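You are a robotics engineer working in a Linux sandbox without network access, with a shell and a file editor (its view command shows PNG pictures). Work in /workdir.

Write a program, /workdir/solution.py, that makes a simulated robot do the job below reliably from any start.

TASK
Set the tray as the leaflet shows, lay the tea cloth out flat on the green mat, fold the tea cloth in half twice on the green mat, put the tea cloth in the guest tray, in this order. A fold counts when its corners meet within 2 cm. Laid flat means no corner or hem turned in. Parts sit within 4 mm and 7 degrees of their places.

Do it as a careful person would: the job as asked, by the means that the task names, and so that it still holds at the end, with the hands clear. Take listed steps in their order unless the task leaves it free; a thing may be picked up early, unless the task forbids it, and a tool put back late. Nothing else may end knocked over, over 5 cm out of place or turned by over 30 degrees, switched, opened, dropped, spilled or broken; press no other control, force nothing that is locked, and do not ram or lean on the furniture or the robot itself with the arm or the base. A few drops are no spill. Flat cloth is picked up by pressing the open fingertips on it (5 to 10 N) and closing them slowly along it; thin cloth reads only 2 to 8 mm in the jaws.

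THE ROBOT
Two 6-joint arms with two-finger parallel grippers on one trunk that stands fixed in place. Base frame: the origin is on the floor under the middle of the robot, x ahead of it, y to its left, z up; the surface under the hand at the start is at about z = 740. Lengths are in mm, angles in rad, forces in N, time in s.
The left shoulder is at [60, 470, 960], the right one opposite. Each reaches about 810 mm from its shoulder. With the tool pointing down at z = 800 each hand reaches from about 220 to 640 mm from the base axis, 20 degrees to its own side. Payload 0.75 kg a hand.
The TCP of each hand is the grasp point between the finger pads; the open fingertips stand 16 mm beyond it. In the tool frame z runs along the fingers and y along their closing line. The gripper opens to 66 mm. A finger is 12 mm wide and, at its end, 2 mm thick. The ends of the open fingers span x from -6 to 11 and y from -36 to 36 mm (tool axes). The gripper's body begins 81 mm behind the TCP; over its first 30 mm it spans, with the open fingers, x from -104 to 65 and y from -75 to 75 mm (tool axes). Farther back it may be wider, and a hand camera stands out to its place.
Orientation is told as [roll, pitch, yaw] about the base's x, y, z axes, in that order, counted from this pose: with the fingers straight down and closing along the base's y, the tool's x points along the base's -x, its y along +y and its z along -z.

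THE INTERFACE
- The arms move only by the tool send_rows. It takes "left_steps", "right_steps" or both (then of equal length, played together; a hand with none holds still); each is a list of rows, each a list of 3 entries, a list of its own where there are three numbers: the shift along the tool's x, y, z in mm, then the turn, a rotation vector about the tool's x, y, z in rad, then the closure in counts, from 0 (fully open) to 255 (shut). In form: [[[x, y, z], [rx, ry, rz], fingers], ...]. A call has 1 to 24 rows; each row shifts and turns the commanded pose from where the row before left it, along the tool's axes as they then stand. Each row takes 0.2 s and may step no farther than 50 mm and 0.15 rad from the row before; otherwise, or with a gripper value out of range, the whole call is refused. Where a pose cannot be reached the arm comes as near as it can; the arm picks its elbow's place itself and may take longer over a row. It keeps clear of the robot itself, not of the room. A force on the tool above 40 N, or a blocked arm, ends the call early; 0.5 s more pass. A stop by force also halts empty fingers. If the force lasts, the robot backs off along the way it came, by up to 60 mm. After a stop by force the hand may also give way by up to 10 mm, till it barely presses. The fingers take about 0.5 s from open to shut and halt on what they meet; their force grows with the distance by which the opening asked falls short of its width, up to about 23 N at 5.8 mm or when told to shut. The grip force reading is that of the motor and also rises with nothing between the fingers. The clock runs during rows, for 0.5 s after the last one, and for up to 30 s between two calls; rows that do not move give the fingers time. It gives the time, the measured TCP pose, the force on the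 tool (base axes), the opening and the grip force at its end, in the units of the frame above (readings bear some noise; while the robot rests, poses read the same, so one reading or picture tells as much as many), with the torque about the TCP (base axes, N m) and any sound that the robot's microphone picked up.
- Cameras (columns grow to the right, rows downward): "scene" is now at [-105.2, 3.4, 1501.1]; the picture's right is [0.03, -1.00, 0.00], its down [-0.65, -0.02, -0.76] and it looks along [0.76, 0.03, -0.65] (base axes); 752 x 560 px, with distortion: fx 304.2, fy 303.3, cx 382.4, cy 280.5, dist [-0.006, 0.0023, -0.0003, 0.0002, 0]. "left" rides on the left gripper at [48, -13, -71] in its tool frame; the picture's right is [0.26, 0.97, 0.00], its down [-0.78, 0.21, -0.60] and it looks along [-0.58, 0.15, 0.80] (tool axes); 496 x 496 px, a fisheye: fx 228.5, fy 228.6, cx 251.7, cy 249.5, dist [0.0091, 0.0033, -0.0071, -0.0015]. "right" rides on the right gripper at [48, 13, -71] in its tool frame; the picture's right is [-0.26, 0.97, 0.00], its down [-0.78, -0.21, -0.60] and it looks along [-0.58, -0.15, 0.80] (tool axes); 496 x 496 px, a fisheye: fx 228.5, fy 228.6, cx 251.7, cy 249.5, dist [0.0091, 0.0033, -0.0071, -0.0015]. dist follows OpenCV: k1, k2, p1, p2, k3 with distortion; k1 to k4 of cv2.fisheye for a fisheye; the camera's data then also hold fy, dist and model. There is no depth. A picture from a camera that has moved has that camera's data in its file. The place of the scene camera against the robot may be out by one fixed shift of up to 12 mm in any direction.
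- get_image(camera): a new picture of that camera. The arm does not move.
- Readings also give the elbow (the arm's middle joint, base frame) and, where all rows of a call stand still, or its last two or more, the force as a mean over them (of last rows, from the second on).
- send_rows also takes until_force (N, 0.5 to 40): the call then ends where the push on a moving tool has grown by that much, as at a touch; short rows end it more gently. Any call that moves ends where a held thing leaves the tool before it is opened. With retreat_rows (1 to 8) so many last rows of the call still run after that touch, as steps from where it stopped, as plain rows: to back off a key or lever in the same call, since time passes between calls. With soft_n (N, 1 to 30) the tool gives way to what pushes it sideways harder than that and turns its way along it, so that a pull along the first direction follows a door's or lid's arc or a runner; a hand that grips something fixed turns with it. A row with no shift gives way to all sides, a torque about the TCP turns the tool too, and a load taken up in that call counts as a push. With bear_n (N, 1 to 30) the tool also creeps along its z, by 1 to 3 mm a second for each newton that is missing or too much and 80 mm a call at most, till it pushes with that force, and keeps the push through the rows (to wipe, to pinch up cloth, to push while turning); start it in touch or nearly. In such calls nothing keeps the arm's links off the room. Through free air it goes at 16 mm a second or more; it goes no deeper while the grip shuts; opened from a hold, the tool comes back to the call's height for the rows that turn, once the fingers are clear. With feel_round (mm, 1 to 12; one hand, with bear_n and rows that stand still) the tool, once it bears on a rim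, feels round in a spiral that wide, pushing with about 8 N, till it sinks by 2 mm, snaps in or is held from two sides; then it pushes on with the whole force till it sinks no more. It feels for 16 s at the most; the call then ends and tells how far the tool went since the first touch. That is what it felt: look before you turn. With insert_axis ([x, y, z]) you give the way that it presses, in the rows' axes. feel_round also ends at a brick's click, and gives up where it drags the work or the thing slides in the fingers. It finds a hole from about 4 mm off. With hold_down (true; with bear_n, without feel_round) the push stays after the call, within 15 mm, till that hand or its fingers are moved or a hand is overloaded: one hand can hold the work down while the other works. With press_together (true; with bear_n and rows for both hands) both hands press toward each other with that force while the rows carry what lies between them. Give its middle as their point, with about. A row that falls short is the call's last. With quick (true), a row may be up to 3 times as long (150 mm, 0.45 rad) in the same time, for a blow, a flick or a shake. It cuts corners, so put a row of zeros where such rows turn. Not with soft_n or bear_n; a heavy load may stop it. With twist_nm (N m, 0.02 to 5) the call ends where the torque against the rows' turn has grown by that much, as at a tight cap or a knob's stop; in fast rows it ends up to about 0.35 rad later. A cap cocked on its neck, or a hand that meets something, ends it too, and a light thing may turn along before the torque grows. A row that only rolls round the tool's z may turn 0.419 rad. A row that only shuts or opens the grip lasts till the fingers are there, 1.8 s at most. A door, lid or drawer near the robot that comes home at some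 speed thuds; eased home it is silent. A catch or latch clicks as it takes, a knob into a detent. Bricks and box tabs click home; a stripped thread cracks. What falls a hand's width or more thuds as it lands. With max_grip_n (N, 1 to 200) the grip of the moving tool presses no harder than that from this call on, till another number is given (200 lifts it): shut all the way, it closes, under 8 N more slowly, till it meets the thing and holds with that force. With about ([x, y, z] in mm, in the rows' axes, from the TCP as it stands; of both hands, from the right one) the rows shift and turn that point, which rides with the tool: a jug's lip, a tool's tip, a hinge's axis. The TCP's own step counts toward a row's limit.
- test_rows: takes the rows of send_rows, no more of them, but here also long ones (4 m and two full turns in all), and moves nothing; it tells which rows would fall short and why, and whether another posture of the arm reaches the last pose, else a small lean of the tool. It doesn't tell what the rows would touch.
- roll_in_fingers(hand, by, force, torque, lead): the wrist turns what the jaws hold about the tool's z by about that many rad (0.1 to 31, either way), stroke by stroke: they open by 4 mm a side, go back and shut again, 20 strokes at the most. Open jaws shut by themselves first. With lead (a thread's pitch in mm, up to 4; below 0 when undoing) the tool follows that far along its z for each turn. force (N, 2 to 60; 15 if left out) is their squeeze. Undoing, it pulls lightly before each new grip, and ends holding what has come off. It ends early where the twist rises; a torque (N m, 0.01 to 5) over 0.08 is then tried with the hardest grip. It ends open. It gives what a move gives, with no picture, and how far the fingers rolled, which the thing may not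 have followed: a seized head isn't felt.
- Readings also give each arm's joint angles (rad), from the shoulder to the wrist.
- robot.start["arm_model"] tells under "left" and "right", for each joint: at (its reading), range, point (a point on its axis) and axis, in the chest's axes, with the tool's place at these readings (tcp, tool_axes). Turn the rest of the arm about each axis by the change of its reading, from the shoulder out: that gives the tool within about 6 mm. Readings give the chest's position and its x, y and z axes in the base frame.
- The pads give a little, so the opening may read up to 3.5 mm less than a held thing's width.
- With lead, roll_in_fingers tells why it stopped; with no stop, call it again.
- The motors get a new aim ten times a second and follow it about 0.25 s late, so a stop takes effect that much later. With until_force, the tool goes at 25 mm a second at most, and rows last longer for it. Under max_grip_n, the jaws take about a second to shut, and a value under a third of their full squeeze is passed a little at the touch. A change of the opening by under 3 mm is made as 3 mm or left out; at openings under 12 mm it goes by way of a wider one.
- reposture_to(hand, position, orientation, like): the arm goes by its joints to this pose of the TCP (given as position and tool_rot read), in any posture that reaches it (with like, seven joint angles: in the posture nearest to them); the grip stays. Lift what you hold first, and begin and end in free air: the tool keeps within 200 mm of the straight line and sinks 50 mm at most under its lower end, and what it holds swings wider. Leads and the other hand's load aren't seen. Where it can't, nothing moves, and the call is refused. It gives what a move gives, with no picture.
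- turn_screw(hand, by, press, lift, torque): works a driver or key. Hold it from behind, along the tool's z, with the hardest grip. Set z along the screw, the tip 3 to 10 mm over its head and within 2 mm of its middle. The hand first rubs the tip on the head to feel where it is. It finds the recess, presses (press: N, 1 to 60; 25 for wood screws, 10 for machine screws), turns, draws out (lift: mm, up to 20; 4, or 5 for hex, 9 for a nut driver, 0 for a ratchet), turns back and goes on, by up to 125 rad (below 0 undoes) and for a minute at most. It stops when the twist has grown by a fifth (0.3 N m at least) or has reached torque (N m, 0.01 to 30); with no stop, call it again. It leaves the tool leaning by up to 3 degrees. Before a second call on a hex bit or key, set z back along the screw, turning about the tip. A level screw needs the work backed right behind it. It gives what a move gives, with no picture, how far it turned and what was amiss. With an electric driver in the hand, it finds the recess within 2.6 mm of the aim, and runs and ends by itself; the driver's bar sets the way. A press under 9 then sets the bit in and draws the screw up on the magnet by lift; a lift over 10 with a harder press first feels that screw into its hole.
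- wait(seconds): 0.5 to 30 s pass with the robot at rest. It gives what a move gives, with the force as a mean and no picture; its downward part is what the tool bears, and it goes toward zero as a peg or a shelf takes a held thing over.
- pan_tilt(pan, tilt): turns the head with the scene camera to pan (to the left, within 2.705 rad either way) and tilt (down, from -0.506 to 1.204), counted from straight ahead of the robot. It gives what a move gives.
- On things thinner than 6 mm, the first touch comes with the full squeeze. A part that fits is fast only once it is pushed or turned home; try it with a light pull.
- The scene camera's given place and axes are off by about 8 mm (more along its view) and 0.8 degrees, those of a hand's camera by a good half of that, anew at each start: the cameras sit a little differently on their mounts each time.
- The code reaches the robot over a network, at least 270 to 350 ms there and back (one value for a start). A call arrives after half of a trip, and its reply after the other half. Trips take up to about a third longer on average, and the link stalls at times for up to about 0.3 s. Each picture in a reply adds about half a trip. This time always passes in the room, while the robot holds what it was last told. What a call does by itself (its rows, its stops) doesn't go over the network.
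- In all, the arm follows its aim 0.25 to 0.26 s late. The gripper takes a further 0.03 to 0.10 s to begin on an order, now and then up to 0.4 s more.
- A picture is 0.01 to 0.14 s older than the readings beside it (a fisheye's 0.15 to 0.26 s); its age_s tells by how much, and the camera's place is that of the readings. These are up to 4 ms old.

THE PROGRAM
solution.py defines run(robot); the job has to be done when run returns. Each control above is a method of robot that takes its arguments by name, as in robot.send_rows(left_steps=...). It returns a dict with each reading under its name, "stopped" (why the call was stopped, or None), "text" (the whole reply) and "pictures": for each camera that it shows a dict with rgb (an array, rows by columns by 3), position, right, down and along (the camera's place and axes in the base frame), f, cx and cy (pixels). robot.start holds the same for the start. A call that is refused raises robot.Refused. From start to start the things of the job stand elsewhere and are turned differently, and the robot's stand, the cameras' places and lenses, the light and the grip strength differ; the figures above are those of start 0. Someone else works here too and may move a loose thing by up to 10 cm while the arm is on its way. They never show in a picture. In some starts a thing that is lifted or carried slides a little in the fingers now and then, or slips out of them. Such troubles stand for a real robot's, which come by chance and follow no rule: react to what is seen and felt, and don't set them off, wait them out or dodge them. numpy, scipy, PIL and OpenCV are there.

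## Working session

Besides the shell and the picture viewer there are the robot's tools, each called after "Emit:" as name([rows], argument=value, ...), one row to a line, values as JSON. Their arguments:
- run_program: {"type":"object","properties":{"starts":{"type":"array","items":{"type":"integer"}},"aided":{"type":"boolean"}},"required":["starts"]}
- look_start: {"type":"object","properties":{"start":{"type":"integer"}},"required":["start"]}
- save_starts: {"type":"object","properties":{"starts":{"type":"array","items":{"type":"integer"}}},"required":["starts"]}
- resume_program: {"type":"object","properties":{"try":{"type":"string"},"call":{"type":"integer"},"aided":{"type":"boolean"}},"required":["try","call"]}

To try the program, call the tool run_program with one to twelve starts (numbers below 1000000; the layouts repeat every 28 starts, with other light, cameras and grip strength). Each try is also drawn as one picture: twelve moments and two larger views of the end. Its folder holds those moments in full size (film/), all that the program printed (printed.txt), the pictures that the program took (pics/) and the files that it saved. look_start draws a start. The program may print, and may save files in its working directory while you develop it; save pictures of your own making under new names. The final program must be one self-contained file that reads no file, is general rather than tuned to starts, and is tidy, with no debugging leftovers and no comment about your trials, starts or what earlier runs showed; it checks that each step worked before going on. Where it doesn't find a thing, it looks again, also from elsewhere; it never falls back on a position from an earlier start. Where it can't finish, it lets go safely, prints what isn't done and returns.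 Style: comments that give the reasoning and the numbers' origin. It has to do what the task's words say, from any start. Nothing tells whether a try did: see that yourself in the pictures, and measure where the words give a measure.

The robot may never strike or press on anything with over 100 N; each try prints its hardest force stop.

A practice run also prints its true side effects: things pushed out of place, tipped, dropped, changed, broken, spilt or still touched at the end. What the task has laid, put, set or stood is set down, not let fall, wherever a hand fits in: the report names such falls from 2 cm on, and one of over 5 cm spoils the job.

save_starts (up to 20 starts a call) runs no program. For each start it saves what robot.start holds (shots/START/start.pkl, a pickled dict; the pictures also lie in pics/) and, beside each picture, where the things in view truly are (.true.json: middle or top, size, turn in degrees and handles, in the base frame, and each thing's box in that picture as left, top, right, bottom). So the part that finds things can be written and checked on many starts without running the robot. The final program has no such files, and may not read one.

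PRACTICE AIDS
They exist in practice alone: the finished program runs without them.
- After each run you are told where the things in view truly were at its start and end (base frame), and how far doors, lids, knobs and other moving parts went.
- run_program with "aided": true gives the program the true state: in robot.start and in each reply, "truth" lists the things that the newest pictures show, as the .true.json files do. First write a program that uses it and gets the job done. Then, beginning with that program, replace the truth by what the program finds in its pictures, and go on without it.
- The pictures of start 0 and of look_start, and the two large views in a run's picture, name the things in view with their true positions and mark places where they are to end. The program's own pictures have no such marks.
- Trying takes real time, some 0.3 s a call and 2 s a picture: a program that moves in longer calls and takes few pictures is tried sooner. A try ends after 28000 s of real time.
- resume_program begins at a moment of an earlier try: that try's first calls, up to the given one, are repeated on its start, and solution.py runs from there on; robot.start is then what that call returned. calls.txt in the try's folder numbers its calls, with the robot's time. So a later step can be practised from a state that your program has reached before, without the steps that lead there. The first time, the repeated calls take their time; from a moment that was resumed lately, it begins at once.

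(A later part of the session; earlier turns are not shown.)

View /workdir/v/a.png

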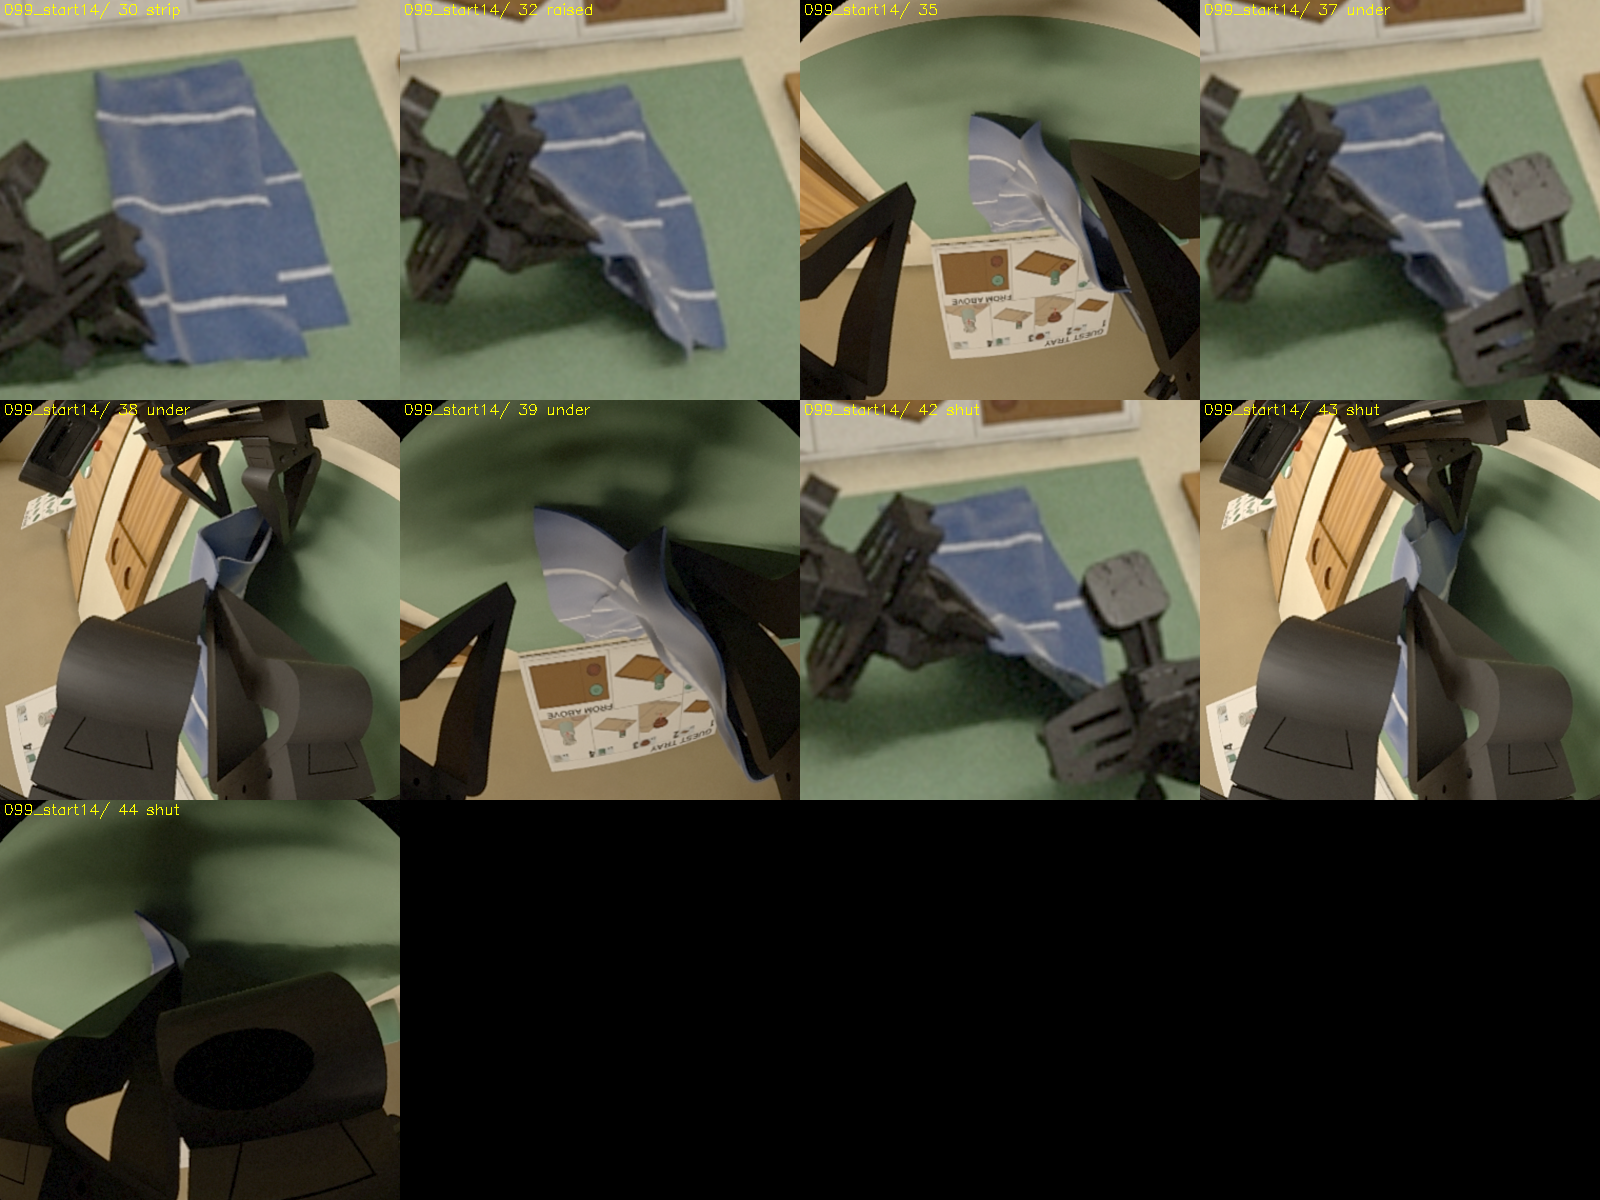

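```bash
cd /workdir && ls runs/097*/ | head -20; cat runs/096*/out.txt runs/097*/out.txt | cut -c1-220; ls /tmp/src_* -d; f=$(ls runs/097*/*.py 2>/dev/null | head -1); echo $f; [ -n "$f" ] && sed -n '/    def first_fold/,/    def strip(/p' $f
```

```text
calls.txt
film
film.png
log.pkl
out.txt
pics
printed.txt
snap.pkl
solution.py
[87] RESUME 085_start14:87
[89] SURVEY in t 205 area 0.96 lack 0.8 1.00 749.00 [[301, 99, 741], [310, -199, 741], [601, -196, 744], [601, 100, 743]] [298, 296, 300, 291, 421, 417]
[89] SNAP
[89] > first_fold
[93] aim off [-0.3, -2.3]
[95] press ('l', 'x -1.8 y 0.5 z 0.7 roll 0.0 tilt 0 F 5 up -2') ('r', 'x 0.4 y -0.5 z 1.6 roll -0.1 tilt 0 F 7 up -2')
[98] pinched [2.4, 2.2]
[103] hang tips [[347, -227, 925], [608, -225, 917]] w [2.3, 2.3] C [[312, -239, 804], [610, -227, 782], [619, -221, 783], [323, -221, 794]] [298, 296, 21, 11] 931.00
[106] laid tips [[345, -39, 747], [606, -41, 752]] w [2.2, 2.3] C [[327, -168, 741], [625, -151, 744], [633, -146, 741], [333, -172, 741]] [298, 301, 7, 9] 771.00
[112] SNAP
[113] strip tips [[344, -39, 751], [287, -640, 984]] w [2.2, 32.3] C [[326, -168, 741], [623, -153, 745], [631, -149, 741], [332, -172, 741]] [297, 300, 7, 9] 766.00
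[113] [ 475.  -100.    -1.6]
[113] > second_fold
[115] raised tips [[361, -54, 810], [286, -640, 984]] w [2.2, 32.3] C [[322, -156, 741], [620, -153, 745], [629, -149, 741], [328, -160, 741]] [298, 301, 7, 10] 822.00
[122] under tips [[362, -51, 811], [376, -80, 768]] w [2.2, 62.3] C [[324, -130, 741], [617, -154, 745], [625, -151, 741], [326, -137, 741]] [294, 299, 7, 9] 821.00
[126] narrow tips [[360, -52, 813], [358, -91, 756]] w [2.2, 8.6] C [[345, -151, 771], [613, -154, 745], [622, -151, 741], [321, -143, 741]] [268, 301, 25, 9] 823.00
[129] shut tips [[359, -54, 815], [347, -138, 751]] w [2.2, 2.0] C [[330, -166, 760], [607, -153, 745], [616, -149, 741], [318, -147, 741]] [277, 298, 22, 10] 825.00
[131] Traceback (most recent call last):
  File "solution.py", line 2421, in go
    try: f(Rec(robot))
         ~^^^^^^^^^^^^
  File "solution.py", line 2546, in run
    J.second_fold(place); s=J.survey(); P(J.entry,Cloth.packet(J,s),J.measured)
    ~~~~~~~~~~~~~^^^^^^^
  File "solution.py", line 2444, in f
    self.last=name; return getattr(Cloth,name)(self,*a,**k)
                           ~~~~~~~~~~~~~~~~~~~^^^^^^^^^^^^^
  File "solution.py", line 2270, in second_fold
    raise Trouble("the hems' corners could not be gripped together")
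<run_path>.Trouble: the hems' corners could not be gripped together

[131] real 177.20
[87] RESUME 085_start14:87
[89] SURVEY in t 205 area 0.96 lack 0.8 1.00 749.00 [[301, 99, 741], [310, -199, 741], [601, -196, 744], [601, 100, 743]] [298, 296, 300, 291, 421, 417]
[89] SNAP
[89] > first_fold
[93] aim off [2.4, -2.4]
[96] press ('l', 'x -1.4 y -0.1 z 0.8 roll 0.3 tilt 0 F 9 up -4') ('r', 'x 1.3 y -1.3 z 1.6 roll -0.1 tilt 0 F 8 up -2')
[99] pinched [2.3, 2.3]
[111] SNAP
[112] strip tips [[345, -41, 749], [289, -639, 987]] w [2.3, 32.2] C [[326, -172, 741], [623, -153, 746], [634, -149, 741], [336, -174, 741]] [298, 299, 10, 12] 768.00
[116] z85 tips [[364, -77, 836], [305, -165, 800]] w [2.3, 66.0] C [[320, -158, 741], [619, -151, 745], [629, -147, 741], [329, -161, 741]] [299, 300, 9, 11] 846.00
[118] 67.77
[121] z110 tips [[372, -94, 859], [305, -164, 800]] w [2.3, 66.0] C [[316, -149, 753], [615, -149, 745], [625, -144, 741], [327, -147, 746]] [299, 298, 11, 11] 869.00
[123] 65.56
[126] z135 tips [[381, -112, 885], [305, -164, 800]] w [2.3, 66.0] C [[323, -129, 775], [605, -146, 745], [615, -140, 741], [358, -98, 754]] [283, 260, 47, 12] 895.00
[128] 53.79
[131] z160 tips [[396, -113, 909], [305, -163, 800]] w [2.3, 66.0] C [[331, -119, 806], [595, -146, 745], [605, -140, 741], [358, -90, 782]] [265, 252, 40, 12] 920.00
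[133] 63.40
[137] z150 tips [[434, -80, 900], [305, -163, 800]] w [2.3, 66.0] C [[370, -73, 813], [594, -146, 745], [604, -141, 741], [365, -77, 787]] [236, 247, 6, 11] 918.00
[139] 100.00
[143] z75 tips [[364, -61, 822], [305, -163, 799]] w [2.3, 66.0] C [[342, -100, 750], [594, -146, 745], [604, -141, 741], [345, -88, 741]] [256, 264, 12, 11] 832.00
[145] 65.53
[145] real 284.94
/tmp/src_089
/tmp/src_090
/tmp/src_091
/tmp/src_095
runs/097_start14/solution.py
    def first_fold(self, shape):
        arms = self.arms
        tips = np.array([corner.tip for corner in shape.square()])
        tips = {"left": tips[[3, 2]], "right": tips[[0, 1]]}
        self.come_over({hand: arms.swung(hand, point + 120 * UP, axes) for hand, (point, axes) in self.fold_line(tips).items()}, FULL_OPEN)
        arms.grip(HANDS, [FULL_OPEN])
        seen = self.see_tips(tips, 20)
        poses = self.fold_line({hand: ends for hand, (_, ends) in seen.items()})
        for hand, (point, axes) in poses.items():      # the hem is seldom quite straight
            inward = heading(yaw_of(axes))
            poses[hand] = point + at((seen[hand][0].inside(point[:2], inward, FOLD_INSET) - point[:2]), 0.0), axes
        # A pinch that has taken one step of the cloth too many reads over 8 mm, and its fold would miss.
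        if self.pinch(poses, FOLD_GRIP, within=1.8) or max(arms.opening.values()) > 5:
            self.unpinch(HANDS, FOLD_GRIP)
            raise Trouble("the fold line could not be pinched evenly")
        start = Pair(arms, self.room, poses).start
        start[3] -= 1.5 * np.pi
        place = self.strip_place()

        def station(ahead, height):
            return np.r_[world(place, [TAB - HALF / 2 + ahead, 0]), TABLE + height, place[2]]

        def go(stations, leans, speed):
            paths = {hand: [] for hand in HANDS}
            for (x, y, z, yaw), lean in zip(stations, leans):
                ends = world(np.r_[x, y, yaw], [[0, -start[4] / 2], [0, start[4] / 2]])
                paths["left"].append(self.leaning("left", at(ends[0], z), lambda lean: about_z(yaw) @ on_crease(lean, 0.0), lean))
                paths["right"].append(self.leaning("right", at(ends[1], z), lambda lean: tool_axes(yaw - np.pi / 2), 0.0))
            arms.move(paths, speed)

        # Straight up first, so that both halves are drawn in alike.
        hanging = station(FOLD_HANG + BRUSH, 175)
        go(np.linspace(np.r_[start[:2], TABLE + 165, place[2] + wrap(start[3] - place[2])], hanging, 5), np.linspace(0, HANG_LEAN, 5), 14)
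        arms.grip(HANDS, [0] * 3)
        self.note("hang")
        # The lower half lags behind by the bend under the fingers; a low drag draws it level.
        down = np.r_[laying(station(FOLD_HANG + BRUSH, 0), station(30, 18), FOLD_HANG - 6), [station(22, 10), station(0, 9)]]
        go(down, np.interp(down[:, 2] - TABLE, (18, 60, 150), (LOWEST_LEAN, 1.0, HANG_LEAN)), 10)
        self.note("laid")
        self.let_go(["right"])
        arms.park(["right"])
        return place

    def strip_place(self):
        """Where the strip is laid: pointing at the robot, with its hems toward the tray."""
        low, high = self.free_width()
        return np.array([TURNED_X, max(min(-100.0, high - 160), low + 85), -np.pi / 2])

    def leaning(self, hand, point, axes_at, lean):
        """The pose at point with as much of that lean as there is room for."""
        for lean in np.arange(lean, -0.01, -0.08):
            pose = self.arms.swung(hand, point, axes_at(lean))
            if self.fits(hand, pose, 14.0):
                return pose
        raise Trouble("the %s hand can't reach where the cloth has to go" % hand)

    def strip(self, shape):
```

```bash
cd /workdir && cat tr.py; cat exp/common2.py; for r in 097 099; do python3 tr.py $r 87 | head -24; done
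```

```text
"tr.py run [offset]: true corners in every reply that has them"
import sys; from tools import *
L=load(sys.argv[1]); o=int(sys.argv[2]) if len(sys.argv)>2 else 0; last=None
for i,(n,k,r) in enumerate(L):
    for t in r.get('truth') or []:
        if t['name']=='tea cloth' and t['own_corners']!=last:
            last=t['own_corners']; c=np.array(last); print(i+o,n,(k or {}).get('camera',''),c.astype(int).tolist(),[int(np.linalg.norm((c[a]-c[b])[:2])) for a,b in ((0,1),(3,2),(0,3),(1,2))])
def tc(A,tag,pics=()):
    A.look('scene'); LOG[-1][1]['survey']=tag; t=truth('tea cloth'); C=tomine(A,t['own_corners'])
    P(tag,[A.pose(h)[0].round().astype(int).tolist() for h in HANDS],[A.opening[h] for h in HANDS],C.round().astype(int).tolist(),gaps()[:4],t['top_z'])
    for h in pics: A.look(h)
    return C
def scoop_axes(yaw,tilt):
    "fingers swung toward yaw, closing in that plane; camera on the right of yaw... "
    return tool_axes(yaw-np.pi/2,tilt,yaw)
def scoop_pose(xy,z,yaw,tilt,w):
    R=scoop_axes(yaw,tilt); up=R[:,1]*np.sign(R[2,1]); return at(xy,z)+up*w/2,R
def tp(A,name):
    t=truth(name); c=tomine(A,t['centre']); c[2]=t['foot_top_z'][0]; return c,t['tilt'],t['foot_top_z'][1]
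def ptraced(name):
    def f(self,*a,**k):
        P('>',name,'t',int(self.arms.reply['time']),*[x.name if isinstance(x,Part) else x for x in a if isinstance(x,(str,Part,Trouble))])
        if self.arms.reply['time']>globals().get('LIMIT',1e9): raise TimeoutError
        return getattr(Setting,name)(self,*a,**k)
    return f
_measure=Part.measure
def measure(part,view,spot,rise=1.0,lean=0.02):
    r=_measure(part,view,spot,rise,lean); LOG[-1][1]['survey']=part.name; LOG[-1][1]['guess']=spot; LOG[-1][1]['mode']=(rise,lean); c,tilt,top=tp(ARMS[0],part.name); c[2]=(c[2]+top-part.height)/2
    P('measure',part.name,(rise,lean),'true',c,'tilt',tilt,'guess',spot-c,'seen',r and (r[0]-c,round(np.degrees(r[1]))),part.inliers)
    if FALLBACK and norm(c-spot)<20 and (r is None or (norm(r[0]-c)>(5 if rise>1 else 4) or lean>.1)): return c,np.radians(tilt)
    return r
FALLBACK=True
Part.measure=measure; ARMS=[]
class DevS(Setting):
    def survey(J,part):
        Setting.survey(J,part); P('survey',{p.name:((s-tp(J.arms,p.name)[0]).round().tolist(),tp(J.arms,p.name)[1]) for p,s in J.spots.items()}); snap(J.arms,things=J.room.things,spots={p.name:s for p,s in J.spots.items()},done=[p.name for p in J.done])
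    def check_grip(J,hand,part):
        A=J.arms; A.look(hand); p,R=A.pose(hand); c,tilt,top=tp(A,part.name); P('grip',hand,A.opening[hand],'tilt %.2f'%np.arccos(-R[2,2]),'in hand',(c-p)@R,'part',c,tilt); Setting.check_grip(J,hand,part)
    def release(J,hand,part,spot):
        A=J.arms; A.look(hand); c,tilt,top=tp(A,part.name); P('release',hand,'F',A.force[hand],'off',c-spot,tilt,top); Setting.release(J,hand,part,spot)
for n in ('recover','relay','seat','take','carry'): setattr(DevS,n,ptraced(n))
def setting(A,extra={}):
    ARMS[:]=[A]; room=Room(); room.put('tray',A.calibration.value['tray'],TRAY_SIZE,TRAY_TOP); room.things.update(extra.get('things',{})); J=DevS(A,room); byname={p.name:p for p in PARTS}
    J.spots={byname[n]:s for n,s in extra.get('spots',{}).items()}; J.done=[byname[n] for n in extra.get('done',[])]; return J
def layout(robot):
    c=[t for t in robot.start['truth'] if t['name']=='bamboo basket']
    return min(BASKETS,key=lambda k:norm(np.array(BASKETS[k])-c[0]['centre'][:2])) if c else 7
BASKETS={0:(418,321),1:(386,236),2:(368,294),3:(369,230),4:(385,255),5:(374,207),6:(383,272),8:(382,160),9:(378,328),10:(401,279),11:(394,220),12:(373,202),13:(379,234),14:(394,307),15:(348,253),16:(390,286),17:(387,272),18:(399,380),19:(368,185),20:(394,311),21:(380,235),22:(363,362),23:(356,79),24:(383,172),25:(348,158),26:(367,235),27:(422,222)}
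87 start  [[301, 99, 741], [310, -199, 741], [601, -196, 744], [601, 100, 743]] [298, 296, 300, 291]
97 send_rows  [[318, 103, 741], [328, -198, 741], [591, -195, 744], [581, 105, 743]] [301, 300, 263, 263]
98 send_rows  [[318, 103, 741], [329, -199, 741], [591, -195, 744], [580, 106, 743]] [302, 301, 262, 262]
99 send_rows  [[316, 103, 741], [326, -197, 741], [588, -193, 744], [575, 107, 743]] [300, 300, 259, 262]
100 send_rows  [[419, 71, 778], [498, -215, 777], [502, -218, 774], [429, 66, 784]] [296, 293, 11, 5]
101 send_rows  [[337, -67, 785], [581, -236, 781], [590, -238, 779], [347, -69, 779]] [296, 295, 10, 9]
102 send_rows  [[316, -226, 798], [614, -222, 785], [625, -217, 785], [327, -225, 785]] [298, 298, 11, 12]
103 send_rows  [[316, -229, 798], [614, -223, 785], [625, -218, 785], [327, -226, 785]] [298, 298, 11, 12]
104 send_rows  [[318, -200, 741], [615, -189, 746], [626, -183, 741], [327, -201, 741]] [297, 299, 9, 12]
105 send_rows  [[329, -173, 741], [627, -152, 745], [637, -148, 741], [337, -175, 741]] [298, 301, 8, 10]
106 send_rows  [[328, -172, 741], [626, -152, 745], [637, -148, 741], [337, -175, 741]] [298, 301, 9, 11]
107 send_rows  [[328, -172, 741], [624, -153, 746], [635, -149, 741], [337, -175, 741]] [296, 299, 9, 11]
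108 send_rows  [[328, -172, 741], [624, -153, 746], [635, -149, 741], [337, -174, 741]] [296, 299, 9, 11]
109 send_rows  [[327, -172, 741], [624, -153, 746], [635, -149, 741], [337, -174, 741]] [297, 299, 10, 11]
114 send_rows  [[321, -159, 741], [620, -151, 745], [631, -147, 741], [330, -162, 741]] [299, 301, 9, 11]
115 send_rows  [[321, -158, 741], [620, -151, 745], [630, -147, 741], [330, -162, 741]] [299, 300, 9, 10]
116 get_image scene [[321, -158, 741], [620, -151, 745], [630, -147, 741], [330, -161, 741]] [299, 300, 9, 10]
118 get_image left [[321, -158, 742], [620, -151, 745], [630, -147, 741], [330, -161, 741]] [299, 300, 9, 10]
119 send_rows  [[317, -152, 753], [616, -149, 745], [626, -144, 741], [328, -147, 746]] [299, 298, 12, 11]
120 send_rows  [[317, -149, 753], [616, -149, 745], [626, -144, 741], [328, -147, 746]] [299, 298, 11, 11]
124 send_rows  [[323, -130, 775], [606, -146, 745], [616, -140, 741], [361, -96, 753]] [283, 258, 50, 11]
125 send_rows  [[323, -130, 775], [606, -146, 745], [616, -140, 741], [359, -98, 754]] [283, 260, 48, 11]
126 get_image scene [[324, -129, 775], [606, -146, 745], [616, -140, 741], [359, -98, 754]] [282, 260, 46, 11]
127 get_image right [[323, -130, 775], [606, -146, 745], [615, -140, 741], [359, -98, 754]] [283, 259, 48, 10]
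87 start  [[301, 99, 741], [310, -199, 741], [601, -196, 744], [601, 100, 743]] [298, 296, 300, 291]
95 send_rows  [[301, 100, 741], [310, -199, 741], [601, -196, 744], [601, 100, 743]] [299, 296, 300, 291]
97 send_rows  [[302, 100, 741], [310, -199, 741], [601, -196, 744], [601, 100, 743]] [299, 296, 299, 291]
98 send_rows  [[302, 100, 741], [311, -199, 741], [601, -196, 744], [601, 100, 743]] [299, 296, 299, 290]
100 send_rows  [[302, 100, 741], [311, -199, 741], [600, -196, 744], [601, 100, 743]] [299, 296, 299, 289]
102 send_rows  [[320, 103, 741], [329, -199, 741], [591, -197, 744], [582, 104, 743]] [302, 301, 262, 262]
103 send_rows  [[324, 104, 741], [329, -198, 741], [591, -197, 744], [585, 103, 743]] [302, 300, 261, 262]
104 send_rows  [[332, 109, 741], [323, -192, 741], [586, -201, 744], [589, 100, 743]] [301, 301, 257, 263]
105 send_rows  [[466, 111, 788], [454, -186, 771], [462, -203, 770], [470, 93, 758]] [297, 296, 18, 18]
106 send_rows  [[355, 30, 807], [519, -218, 776], [533, -232, 775], [420, 23, 779]] [297, 278, 65, 19]
107 send_rows  [[310, -229, 815], [608, -224, 786], [634, -221, 787], [335, -220, 769]] [298, 299, 26, 26]
108 send_rows  [[311, -225, 815], [608, -223, 786], [634, -220, 787], [336, -219, 769]] [297, 298, 25, 26]
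109 send_rows  [[312, -179, 741], [609, -197, 745], [635, -190, 741], [336, -217, 741]] [297, 300, 44, 26]
110 send_rows  [[323, -149, 741], [620, -163, 743], [646, -155, 741], [347, -187, 741]] [297, 300, 44, 27]
111 send_rows  [[323, -149, 741], [618, -163, 743], [644, -156, 741], [347, -187, 741]] [295, 298, 44, 26]
112 send_rows  [[322, -149, 741], [616, -164, 743], [642, -157, 741], [346, -187, 741]] [294, 297, 44, 26]
114 send_rows  [[322, -149, 741], [616, -164, 743], [642, -157, 741], [346, -186, 741]] [294, 297, 44, 26]
118 send_rows  [[322, -136, 763], [613, -163, 744], [639, -155, 741], [339, -173, 743]] [292, 300, 40, 27]
119 get_image scene [[322, -137, 764], [613, -163, 744], [639, -155, 741], [339, -173, 743]] [292, 300, 39, 27]
120 send_rows  [[322, -137, 765], [613, -163, 744], [639, -155, 741], [339, -173, 744]] [292, 300, 39, 27]
121 send_rows  [[322, -137, 766], [613, -163, 744], [639, -155, 741], [339, -173, 744]] [292, 300, 39, 27]
123 send_rows  [[323, -140, 767], [613, -163, 744], [639, -155, 741], [339, -171, 742]] [290, 300, 34, 27]
124 get_image scene [[323, -140, 768], [613, -163, 744], [639, -155, 741], [339, -172, 743]] [290, 300, 35, 27]
125 get_image left [[323, -141, 768], [613, -163, 744], [639, -155, 741], [339, -172, 743]] [290, 300, 34, 27]
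```

```bash
cd /workdir && cat src/40_arms.py; cat devhead.py
```

```text
# ------------------------------------------------------------------ motion
# A joint comes to rest short of its aim by its friction, and the shoulder and elbow sag.
# Both were read off joint angles against commands and are added to the aim beforehand.

FRICTION = np.array([2.3, 12.5, 7.0, 2.5, 3.0, 2.5]) * 1e-3     # rad
TAKE_UP = np.array([2.0, 2.0, 5.0, 4.0, 4.0, 4.0]) * 1e-3       # travel over which it is added
STIFFNESS = 2.0                         # N per mm that the aim lies below a surface
FULL_OPEN = 66.0
FAST, STEADY, SLOW = 34.0, 20.0, 8.0    # mm a row
TRUNK_FRONT, TRUNK_SIDE = 183.0, 330.0  # the robot keeps its wrists out of this space
TURN_ARM = 300.0                        # a turn of 1 rad counts as so many mm of path


def sag(hand, q):
    elbow, wrist = (norm((p - SHOULDER[hand])[:2]) for p in forward(hand, q)[2:])
    return np.array([0, 2.3e-5 * (elbow + 1.4 * wrist), 2.7e-5 * (wrist - elbow), 0, 0, 0])


def resampled(rows, at_these, given_at):
    return np.stack([np.interp(at_these, given_at, column) for column in rows.T], 1)


def between(a, b, share):
    """The pose that share of the way from pose a to pose b."""
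    return a[0] + share * (b[0] - a[0]), a[1] @ turn(share * turn_of(a[1].T @ b[1]))


class Arms:
    """Both arms in the calibrated frame. A pose is (fingertips' middle, tool axes)."""

    def __init__(self, robot):
        self.robot = robot
        self.calibration = Calibration(np.zeros(3), np.zeros(3))
        self.q, self.opening, self.force = {}, {}, {}
        self._read(robot.start)
        self.aim = {hand: self.q[hand] - sag(hand, self.q[hand]) for hand in HANDS}
        self.closure = {hand: 0 for hand in HANDS}

    def _read(self, reply):
        self.reply = reply
        for hand in HANDS:
            axes = Rotation.from_euler("xyz", reply[hand + "_tool_rot"]).as_matrix() @ tool_axes(0.0)
            q = inverse(hand, np.array(reply[hand + "_position"], float), axes)
            read = np.array(reply[hand + "_joint angles"])[[0, 1, 3, 4, 5, 6]] * JOINT_SIGN[hand]
            self.q[hand] = q if q is not None and abs(q - read).max() < 0.02 else read
            self.opening[hand] = reply[hand + "_grip_width"]
            self.force[hand] = np.array(reply.get(hand + "_mean force", reply[hand + "_contact_force"]))

    def pose(self, hand, q=None):
        position, axes = self.calibration.tool(hand, self.q[hand] if q is None else q)
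        return position + axes @ TIP, axes

    def joints(self, hand, pose):
        return self.calibration.joints(hand, pose[0] - pose[1] @ TIP, pose[1])

    def look(self, camera):
        view = View(camera, self.robot.get_image(camera=camera)["pictures"][camera])
        view.opening = self.opening.get(camera)
        view.image *= self.calibration.gain.get(camera, 1)
        return self.calibration.place(view)

    def _send(self, aims, **options):
        """Play joint aims, one a row and hand. Returns whether a force that was asked for stopped it."""
        count = len(next(iter(aims.values())))
        size, first = int(np.ceil(count / np.ceil(count / 24))), 0
        held = {hand: self.opening[hand] for hand in aims if self.holds(hand) and aims[hand][-1][1] == 255}
        while first < count:
            chunks = {hand: series[first:first + size] for hand, series in aims.items()}
            try:
                reply = self.robot.send_rows(**{hand + "_steps": self._rows(hand, chunks[hand]) for hand in aims}, **options)
            except self.robot.Refused as refusal:
                raise Trouble("a move was refused: %s" % refusal) from None
            self._read(reply)
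            for hand in aims:
                self.aim[hand], self.closure[hand] = chunks[hand][-1]
            stopped = reply["stopped"]
            if stopped:
                for hand in aims:       # a stop sets the command to the measured pose
                    self.aim[hand] = self.q[hand].copy()
                if "as was asked" in stopped:
                    return True
                # Cloth that only brushes a pad counts as a thing that got lost, too.
                if "left the tool" not in stopped or any(self.opening[hand] < max(0.6, width - 12) for hand, width in held.items()):
                    raise Trouble("a move was " + stopped.split(";")[0])
                first += max(int(re.search(r"row (\d+)", stopped)[1]) - 2, 1)
                continue
            short = re.findall(r"short by ([\d.]+) mm", reply["text"])
            if short:
                for hand in aims:       # the command now lies where the arm got to
                    self.aim[hand] = self.q[hand] - sag(hand, self.q[hand])
                if max(map(float, short)) > 12:
                    raise Trouble("an arm fell short of its aim")
            first += size
        return False

    def _rows(self, hand, aims):
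        poses = [forward(hand, aim)[:2] for aim in [self.aim[hand]] + [aim for aim, _ in aims]]
        return [[((b[0] - a[0]) @ a[1]).round(3).tolist(), turn_of(a[1].T @ b[1]).round(5).tolist(), int(closure)]
                for a, b, (_, closure) in zip(poses, poses[1:], aims)]

    def holds(self, hand):
        return self.closure[hand] == 255 and self.opening[hand] > 0.6

    def _track(self, hand, poses, lengths, shares):
        """Joint angles now and at those shares of a chain of straight lines from the present pose."""
        chain = [self.pose(hand)] + poses
        ends = np.r_[0, np.cumsum(lengths)]
        track = [self.q[hand]]
        for s in shares * ends[-1]:
            i = min(np.searchsorted(ends, s, "right"), len(poses)) - 1
            track.append(self.joints(hand, between(chain[i], chain[i + 1], (s - ends[i]) / lengths[i])))
        if track[-1] is None:
            raise Trouble("the %s hand can't reach %s" % (hand, poses[-1][0].round()))
        # Where the line leaves the arm's range, the joints go straight across the gap.
        known = [i for i, q in enumerate(track) if q is not None]
        return resampled(np.array([track[i] for i in known]), np.arange(len(track)), known)

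    def _parts(self, hand, track, spin):
        """Into how many rows each step of a track has to be cut. A wrist that has to spin round
        swings the hand off its line, so it may do so only when empty and high up."""
        poses = [forward(hand, q)[:2] for q in track]
        jumps = abs(np.diff(track, axis=0)).max(1)
        if not spin and any(jump > 1.2 and (self.holds(hand) or pose[0][2] < 880) for jump, pose in zip(jumps, poses)):
            raise Trouble("a wrist would have to spin round on the way")
        return np.ceil([max(norm(b[0] - a[0]) / 41, norm(turn_of(a[1].T @ b[1])) / 0.125, jump / (0.1 if jump > 1.2 else 0.4), 1)
                        for a, b, jump in zip(poses, poses[1:], jumps)])

    def _lengths(self, hand, poses):
        chain = [self.pose(hand)] + poses
        return [max(norm(b[0] - a[0]), TURN_ARM * norm(turn_of(a[1].T @ b[1])), 1e-3)
                for a, b in zip(chain, chain[1:])]

    def move(self, paths, speed=FAST, opening=None, free=True, spin=False, **options):
        """Move hands through poses: paths is {hand: pose or list of poses}. Paths with equally
        many poses keep step. opening is one width, or two between which it changes on the way.
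        free says that the hands end clear of everything."""
        paths = {hand: path if isinstance(path, list) else [path] for hand, path in paths.items()}
        lengths = {hand: self._lengths(hand, path) for hand, path in paths.items()}
        if len({len(path) for path in paths.values()}) == 1:
            lengths = dict.fromkeys(paths, np.max(list(lengths.values()), 0))
        length = max(sum(legs) for legs in lengths.values())
        # Ease in and out, so that nothing swings and the joints end on their friction's edge.
        pace = np.ones(int(np.ceil(length / speed)))
        if length > 8:
            pace = np.r_[0.5, pace[1:], 0.55, 0.25]
        shares = np.cumsum(pace) / pace.sum()
        tracks = {hand: self._track(hand, path, lengths[hand], shares) for hand, path in paths.items()}
        rows = np.r_[0, np.cumsum(np.max([self._parts(hand, track, spin) for hand, track in tracks.items()], 0))]
        shares = np.interp(np.arange(rows[-1]) + 1, rows, np.r_[0, shares])
        tracks = {hand: resampled(track, np.arange(rows[-1]) + 1, rows) for hand, track in tracks.items()}
        aims, leans = {}, {}
        for hand, track in tracks.items():
            closures = [self.closure[hand] if opening is None else
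                        self.counts(np.interp(share, (0, 1), np.broadcast_to(opening, 2))) for share in shares]
            before = self.q[hand]
            lean = np.clip((self.aim[hand] + sag(hand, before) - before) / FRICTION, -1, 1)
            aims[hand], sure = [], np.zeros(6)
            for q, closure in zip(track, closures):
                lean = np.clip(lean + (q - before) / TAKE_UP, -1, 1)
                sure = np.where((q - before) * lean >= 0, sure + abs(q - before), 0)
                aims[hand].append((q - sag(hand, q) + lean * FRICTION, closure))
                before = q
            leans[hand] = lean, sure > 2 * TAKE_UP
        gaps = [hands_apart([self.pose(hand, tracks[hand][i] if hand in tracks else None) for hand in HANDS])
                for i in range(len(shares))]
        if min(gaps) < min(-4.0, gaps[0] - 1):      # the model is some 15 mm too fat
            raise Crowded()
        stopped = self._send(aims, **options)
        if free and not stopped:
            # What a joint still lacks is a steady error of the aim; later moves make up for it.
            for hand, (lean, moved) in leans.items():
                resting = self.q[hand] - sag(hand, self.q[hand]) + lean * FRICTION
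                self.aim[hand] = np.where(moved, resting, self.aim[hand])
        return stopped

    def centre(self, targets, offset=np.zeros(3), within=0.7):
        """Bring the fingertips, or a point at that offset from them in the tool's axes, over
        {hand: (x, y)}. Only the arm's foot and the wrist turn: they have little friction."""
        def spot(hand, q):
            position, axes = self.calibration.tool(hand, q)
            return (position + axes @ (TIP + offset))[:2]

        for _ in range(4):
            aims = {}
            for hand, target in targets.items():
                here = spot(hand, self.q[hand])
                if norm(target[:2] - here) > within:
                    joints = np.eye(6)[[0, 4]]
                    levers = np.array([spot(hand, self.q[hand] + 1e-3 * j) - here for j in joints]) / 1e-3
                    change = np.linalg.solve(levers.T, target[:2] - here) @ joints
                    aims[hand] = [(self.aim[hand] + np.clip(1.1 * change, -0.03, 0.03), self.closure[hand])]
            if not aims:
                break
            self._send(aims)

    @staticmethod
    def counts(opening):
        return int(round(255 * (1 - np.clip(opening / FULL_OPEN, 0, 1))))

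    def grip(self, hands, openings, **options):
        """Rows that stand still and take the fingers through these openings (mm)."""
        self._send({hand: [(self.aim[hand], self.counts(w)) for w in openings] for hand in hands}, **options)

    def glide(self, hands, openings):
        """The same at an even 0.2 s a row: a slight roll to and fro keeps rows from waiting."""
        roll = np.array([0, 0, 0, 0, 0, 0.002])
        aims = {hand: self.aim[hand] for hand in hands}
        self._send({hand: [(aims[hand] + i % 2 * roll, self.counts(w)) for i, w in enumerate(openings)] for hand in hands})

    def press(self, hands, force):
        """With the fingertips on something, shift their aim until they push with about that force.
        Returns how far each aim was raised."""
        raised = dict.fromkeys(hands, 0.0)
        for _ in range(5):
            aims = {}
            for hand in hands:
                step = np.clip((self.force[hand][2] - force) / STIFFNESS, -4, 3)
                position, axes = forward(hand, self.aim[hand])[:2]
                aim = inverse(hand, position + step * UP, axes)
                if abs(step) > 1.2 and aim is not None:
                    aims[hand] = [(aim, self.closure[hand])]
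                    raised[hand] += step
            if not aims:
                break
            self._send(aims)
        return raised

    def reaches(self, hand, pose):
        """Whether the pose leaves every joint room for corrections."""
        q = self.joints(hand, pose)
        if q is None or (q < JOINT_LOW + 0.09).any() or (q > JOINT_HIGH - 0.06).any():
            return False
        wrist = forward(hand, q)[3]
        return wrist[0] > TRUNK_FRONT or abs(wrist[1]) > TRUNK_SIDE

    def swung(self, hand, point, axes, least=0.0, most=1.3):
        """A pose at point: these axes with the fingers swung away from the shoulder (close by,
        toward it) just as far as the reach needs. None if there is none."""
        outward = bearing(point - SHOULDER[hand])
        for tilt in sorted(np.arange(least - 0.6, most + 1e-6, 0.03), key=lambda tilt: abs(tilt - least)):
            pose = np.array(point, float), turn(tilt * np.array([np.sin(outward), -np.cos(outward), 0])) @ axes
            if self.reaches(hand, pose):
                return pose
        return None

    def reaching(self, hand, point, yaw=None, least=0.0, most=1.0):
        """The same from upright fingers."""
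        yaw = bearing(point - SHOULDER[hand]) if yaw is None else yaw
        return self.swung(hand, point, tool_axes(yaw), least, most)

    def shift(self, hands, ways, speed):
        """Move hands through the offsets ways(tool axes) from where they are, as far as they reach."""
        paths = {}
        for hand in hands:
            point, axes = self.pose(hand)
            path = [self.swung(hand, point + way, axes) for way in ways(axes)]
            if any(path):
                paths[hand] = [pose for pose in path if pose]
        if paths:
            self.move(paths, speed)

    def parked(self, hand):
        """Beside the table's middle, where the hand hides nothing from the scene camera."""
        return np.array([290.0, 640.0 * SIDE[hand], 985.0]), tool_axes(0.0)

    def park(self, hands=HANDS):
        paths = {}
        for hand in hands:
            position, axes = self.pose(hand)
            # Up first: at 900 the fingertips clear all that stands on the table.
            rise = self.swung(hand, at(position, 900.0), axes) if position[2] < 880 else None
            paths[hand] = ([rise] if rise else []) + [self.parked(hand)]
        # Hands that are in each other's way go one by one; where rising would meet, straight out.
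        for order in ([hands], [hands[:1], hands[1:]], [hands[1:], hands[:1]]):
            for first in (0, -1):
                try:
                    for group in filter(None, order):
                        self.move({hand: paths[hand][first:] for hand in group}, spin=True)
                    return
                except Crowded:
                    pass
        raise Crowded()


def calibrate(arms):
    """Find mat and tray, and fit the errors of arms and cameras."""
    arms.park()
    for pan, tilt in ((0.0, 0.85), (0.0, 0.7), (0.25, 0.95), (-0.25, 0.95)):
        arms.robot.pan_tilt(pan=pan, tilt=tilt)
        arms.robot.wait(seconds=0.5)
        scene = arms.look("scene")
        mat, tray = find_mat_and_tray(scene)
        if mat is not None and tray is not None:
            break
    else:
        raise Trouble("the green mat or the guest tray was not found")
    calibration = arms.calibration = Calibration(mat, tray)
    views = {"scene": [scene], "left": [], "right": []}
    # Each hand looks at the edges from places and turns that move every joint. Entries:
    # x from the mat's middle, y from it toward the hand's side, height, yaw inward, tilt.
    near_mat = [(-160, 40, 980, 0.2, 0.0), (-60, 20, 900, 0.9, 0.4), (-150, 0, 890, -0.1, 0.0)]
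    aside = [(-130, 290, 960, 0.5, 0.0), (0, 270, 900, 0.8, 0.0), (-140, 250, 900, 0.0, 0.35)]
    for first in HANDS:
        for stations in zip(near_mat, aside):
            poses = {}
            for hand in HANDS:
                x, y, z, yaw, tilt = stations[hand != first]
                point = at(mat[:2] + [x, y * SIDE[hand]], z)
                point[0] = np.clip(point[0], 280, 430)      # short of the leaflet
                poses[hand] = arms.reaching(hand, point, -yaw * SIDE[hand], tilt)
            arms.move({hand: pose for hand, pose in poses.items() if pose})
            arms.grip(HANDS, [FULL_OPEN])
            for hand in HANDS:
                views[hand].append(arms.look(hand))
    for series in views.values():
        calibration.balance(series)
        for view in series:
            calibration.add(view, ["mat", "tray"] + ["fingers"] * (view.name in HANDS))
    fitted = calibration.solve()
    for hand in HANDS:
        if fitted.get((hand, "mat"), 0) < 200 or fitted.get((hand, "fingers"), 0) < 100:
            raise Trouble("the %s hand's camera could not be calibrated" % hand)
    return fitted


# ---- dev harness
import pickle as _pk, sys as _sys, time as _time, traceback as _tb, base64 as _b64
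np.set_printoptions(precision=1,suppress=True,linewidth=220)
LOG=[]; _OUT=[]
def P(*a):
    _OUT.append('[%d] '%(len(LOG)-1+OFFSET[0])+' '.join(('%.2f'%x if isinstance(x,float) else str(x)) for x in a))
OFFSET=[0]
class Rec:
    def __init__(s,robot): s._r=robot; s.start=robot.start; s.Refused=robot.Refused; LOG.append(('start',None,robot.start))
    def __getattr__(s,n):
        def f(**k):
            r=getattr(s._r,n)(**k); LOG.append((n,k,r))
            if r.get('stopped'): P('STOP',r['stopped'][:110])
            for l in r['text'].split('\n'):
                if 'reach' in l or 'sound' in l or 'short' in l: P('TEXT',l[:160])
            return r
        return f
def truth(name,arms=None):
    for n,k,r in LOG[::-1]:
        for t in r.get('truth') or []:
            if t['name']==name: return t
def tomine(arms,p):
    m=np.array(truth('green mat')['top'],float); p=np.array(p,float)
    return at(world(arms.calibration.value['mat'],p[...,:2]-m[:2]),p[...,2])
SNAP={}
def snap(arms,**extra):
    d={k:v for k,v in arms.__dict__.items() if k not in('robot','reply','calibration')}
    SNAP[len(LOG)-1+OFFSET[0]]=_pk.dumps((d,arms.calibration.value,dict(extra,gain=arms.calibration.gain))); P('SNAP')
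def restore(robot,blob):
    d,v,extra=_pk.loads(_b64.b64decode(blob)); a=Arms.__new__(Arms); a.__dict__.update(d); a.robot=robot
    a.calibration=Calibration(v['mat'],v['tray']); a.calibration.value=v; a.calibration.gain=extra.get('gain',{}); return a,extra
def harness(f):
    def go(robot):
        t=_time.time()
        try: f(Rec(robot))
        except Exception: P(_tb.format_exc())
        finally:
            P('real',_time.time()-t); open('out.txt','w').write('\n'.join(_OUT)+'\n'); _pk.dump(LOG,open('log.pkl','wb')); _pk.dump(SNAP,open('snap.pkl','wb'))
    return go
def cl(A,tag=''):
    A.look('scene'); t=truth('tea cloth'); P('CLOTH',tag,np.array(t['own_corners']).astype(int).tolist(),t['lies_open'],t['top_z'],{k:v for k,v in t.items() if k not in('name','centre','corners','top_z','own_corners','lies_open')}); return tomine(A,t['own_corners'])
def err(A,h,pose,tag=''): p,R=A.pose(h); P(tag,h,'err',p-pose[0],np.degrees(turn_of(R@pose[1].T)),'F',A.force[h],'w',A.opening[h],A.reply[h+'_grasp_force'],A.reply['time'])

def resume(robot):
    "the snapshot whose left joints are those of robot.start"
    st=robot.start
    if 'left_position' not in st: st=robot.wait(seconds=0.5); OFFSET[1:]=[1]
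    a=Arms.__new__(Arms); a.q={}; a.opening={}; a.force={}; a._read(st)
    k=min(BLOBS,key=lambda k:abs(np.array(BLOBS[k][1])-a.q['left']).max()); OFFSET[0]=BLOBS[k][0]; P('RESUME',k)
    A,extra=restore(robot,BLOBS[k][2]); A._read(st); return A,extra
def sides_of(c): c=np.array(c,float)[:,:2]; return norm(c-np.roll(c,-1,0)).round().astype(int).tolist()
def gaps():
    c=np.array(truth('tea cloth')['own_corners'],float); d=[norm(c[i,:2]-c[j,:2]) for i,j in ((0,1),(3,2),(0,3),(1,2),(0,2),(1,3))]
    return np.round(d).astype(int).tolist()
def traced(name):
    def f(self,*a,**k):
        P('>',name,*[x for x in a if isinstance(x,(bool,str,Trouble,np.bool_))],*[{h:c.tip.round().tolist() for h,c in x.items()} for x in a if isinstance(x,dict) and isinstance(list(x.values())[0],Corner)])
        self.last=name; return getattr(Cloth,name)(self,*a,**k)
    return f
class Dev(Cloth):
    last='in'; stop=False
    def survey(J):
        s=Cloth.survey(J); t=truth('tea cloth'); LOG[-1][1]['survey']=J.last[:6]; c=s.square()
        P('SURVEY',J.last,'t',int(J.arms.reply['time']),'area %.2f'%(s.area/9e4),'lack %.1f'%J.lack_of(s,c) if c else 'box %d %d'%tuple(s.size),t['lies_open'],t['top_z'],np.array(t['own_corners']).astype(int).tolist(),gaps()); snap(J.arms,things=J.room.things)
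        if J.arms.reply['time']>globals().get('LIMIT',1e9): raise TimeoutError
        return s
    def bear_down(J,poses,force):
        r=Cloth.bear_down(J,poses,force); A=J.arms
        if J.last[:6] in('first_','second','into_t','out_of'):
            P('press',*[(h[0],'x %.1f y %.1f z %.1f roll %.1f tilt %.0f F %.0f up %.0f'%(*((A.pose(h)[0]-p)@R)[:2],(A.pose(h)[0]-p)[2],np.degrees(A.pose(h)[1][2,1]),np.degrees(np.arccos(-R[2,2])),A.force[h][2],r[h])) for h,(p,R) in poses.items()])
        return r
    def pinch(J,poses,opening,*a,**k):
        if J.last[:6]=='first_':
            C=tomine(J.arms,truth('tea cloth')['own_corners']); P('aim off',[round(float((C[np.argsort(norm(C-p))[:2]].mean(0)-p)@R[:,1]),1) for p,R in poses.values()])
        r=Cloth.pinch(J,poses,opening,*a,**k); P('pinched',[J.arms.opening[h] for h in poses]); return r
    def strip(J,shape):
        J.measured=None; r=Cloth.strip(J,shape); P('strip',r,J.measured)
        if r is None and J.last in('stroke','first_fold','recover') and J.stop: raise TimeoutError
        return r
    def packet(J,shape):
        J.measured=None; r=Cloth.packet(J,shape); P('packet',r,J.measured,'in tray',local(J.tray,shape.outline).min(0)-COMPARTMENT,local(J.tray,shape.outline).max(0)-COMPARTMENT)
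        if r is None or J.last=='into_tray' and not J.in_tray(shape): raise TimeoutError
        return r
    def make_room(J,shape):
        w=J.free_width(); r=Cloth.make_room(J,shape)
        if r: P('> make_room',w,J.room.things['basket'][0]); J.last='room'
        return r
    def note(J,tag):
        st(J.arms,tag)
        if tag in PICS:
            for h in HANDS: J.arms.look(h); LOG[-1][1]['survey']=tag
    def see_foot(J,goal):
        r=Cloth.see_foot(J,goal); LOG[-1][1]['survey']='foot'; J.arms.look('scene'); C=tomine(J.arms,truth('tea cloth')['own_corners']); P('foot goal',goal,'seen',r,'%.2f'%r[2],'true',C.round().astype(int).tolist(),gaps()[:4]); return r
    def stroke(J,lines):
        last=J.last; J.last='stroke'; r=Cloth.stroke(J,lines)
        if r: P('> stroke',{h:(np.round(p[0]).tolist(),np.round(p[-1]-p[0]).tolist()) for h,p in lines.items()})
        return r
    def slip_off(J,hands):
        if J.last[:6]!='first_':
            st(J.arms,'down')
            for h in hands: J.arms.look(h); LOG[-1][1]['survey']='down'
        Cloth.slip_off(J,hands)
for n in ('recover','out_of_basket','draw_out','hang_and_lay','first_fold','second_fold','into_tray'): setattr(Dev,n,traced(n))
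def job(A,extra={}):
    room=Room(); room.things.update({k:(p,2*(s+r) if OLD else s,t,r) for k,(p,s,t,r) in extra.get('things',{}).items()}); room.put('tray',A.calibration.value['tray'],TRAY_SIZE,TRAY_TOP); return Dev(A,room)
OLD=False; PICS=('under','shut')
print=P
def st(A,tag,pics=False):
    A.look('scene'); LOG[-1][1]['survey']=tag; t=truth('tea cloth'); c=tomine(A,t['own_corners']); ps=[A.pose(h)[0] for h in HANDS]
    P(tag,'tips',np.round(ps).astype(int).tolist(),'w',[A.opening[h] for h in HANDS],'C',c.round().astype(int).tolist(),gaps()[:4],t['top_z'])
    if pics: A.look('left'); A.look('right')
    return c
```

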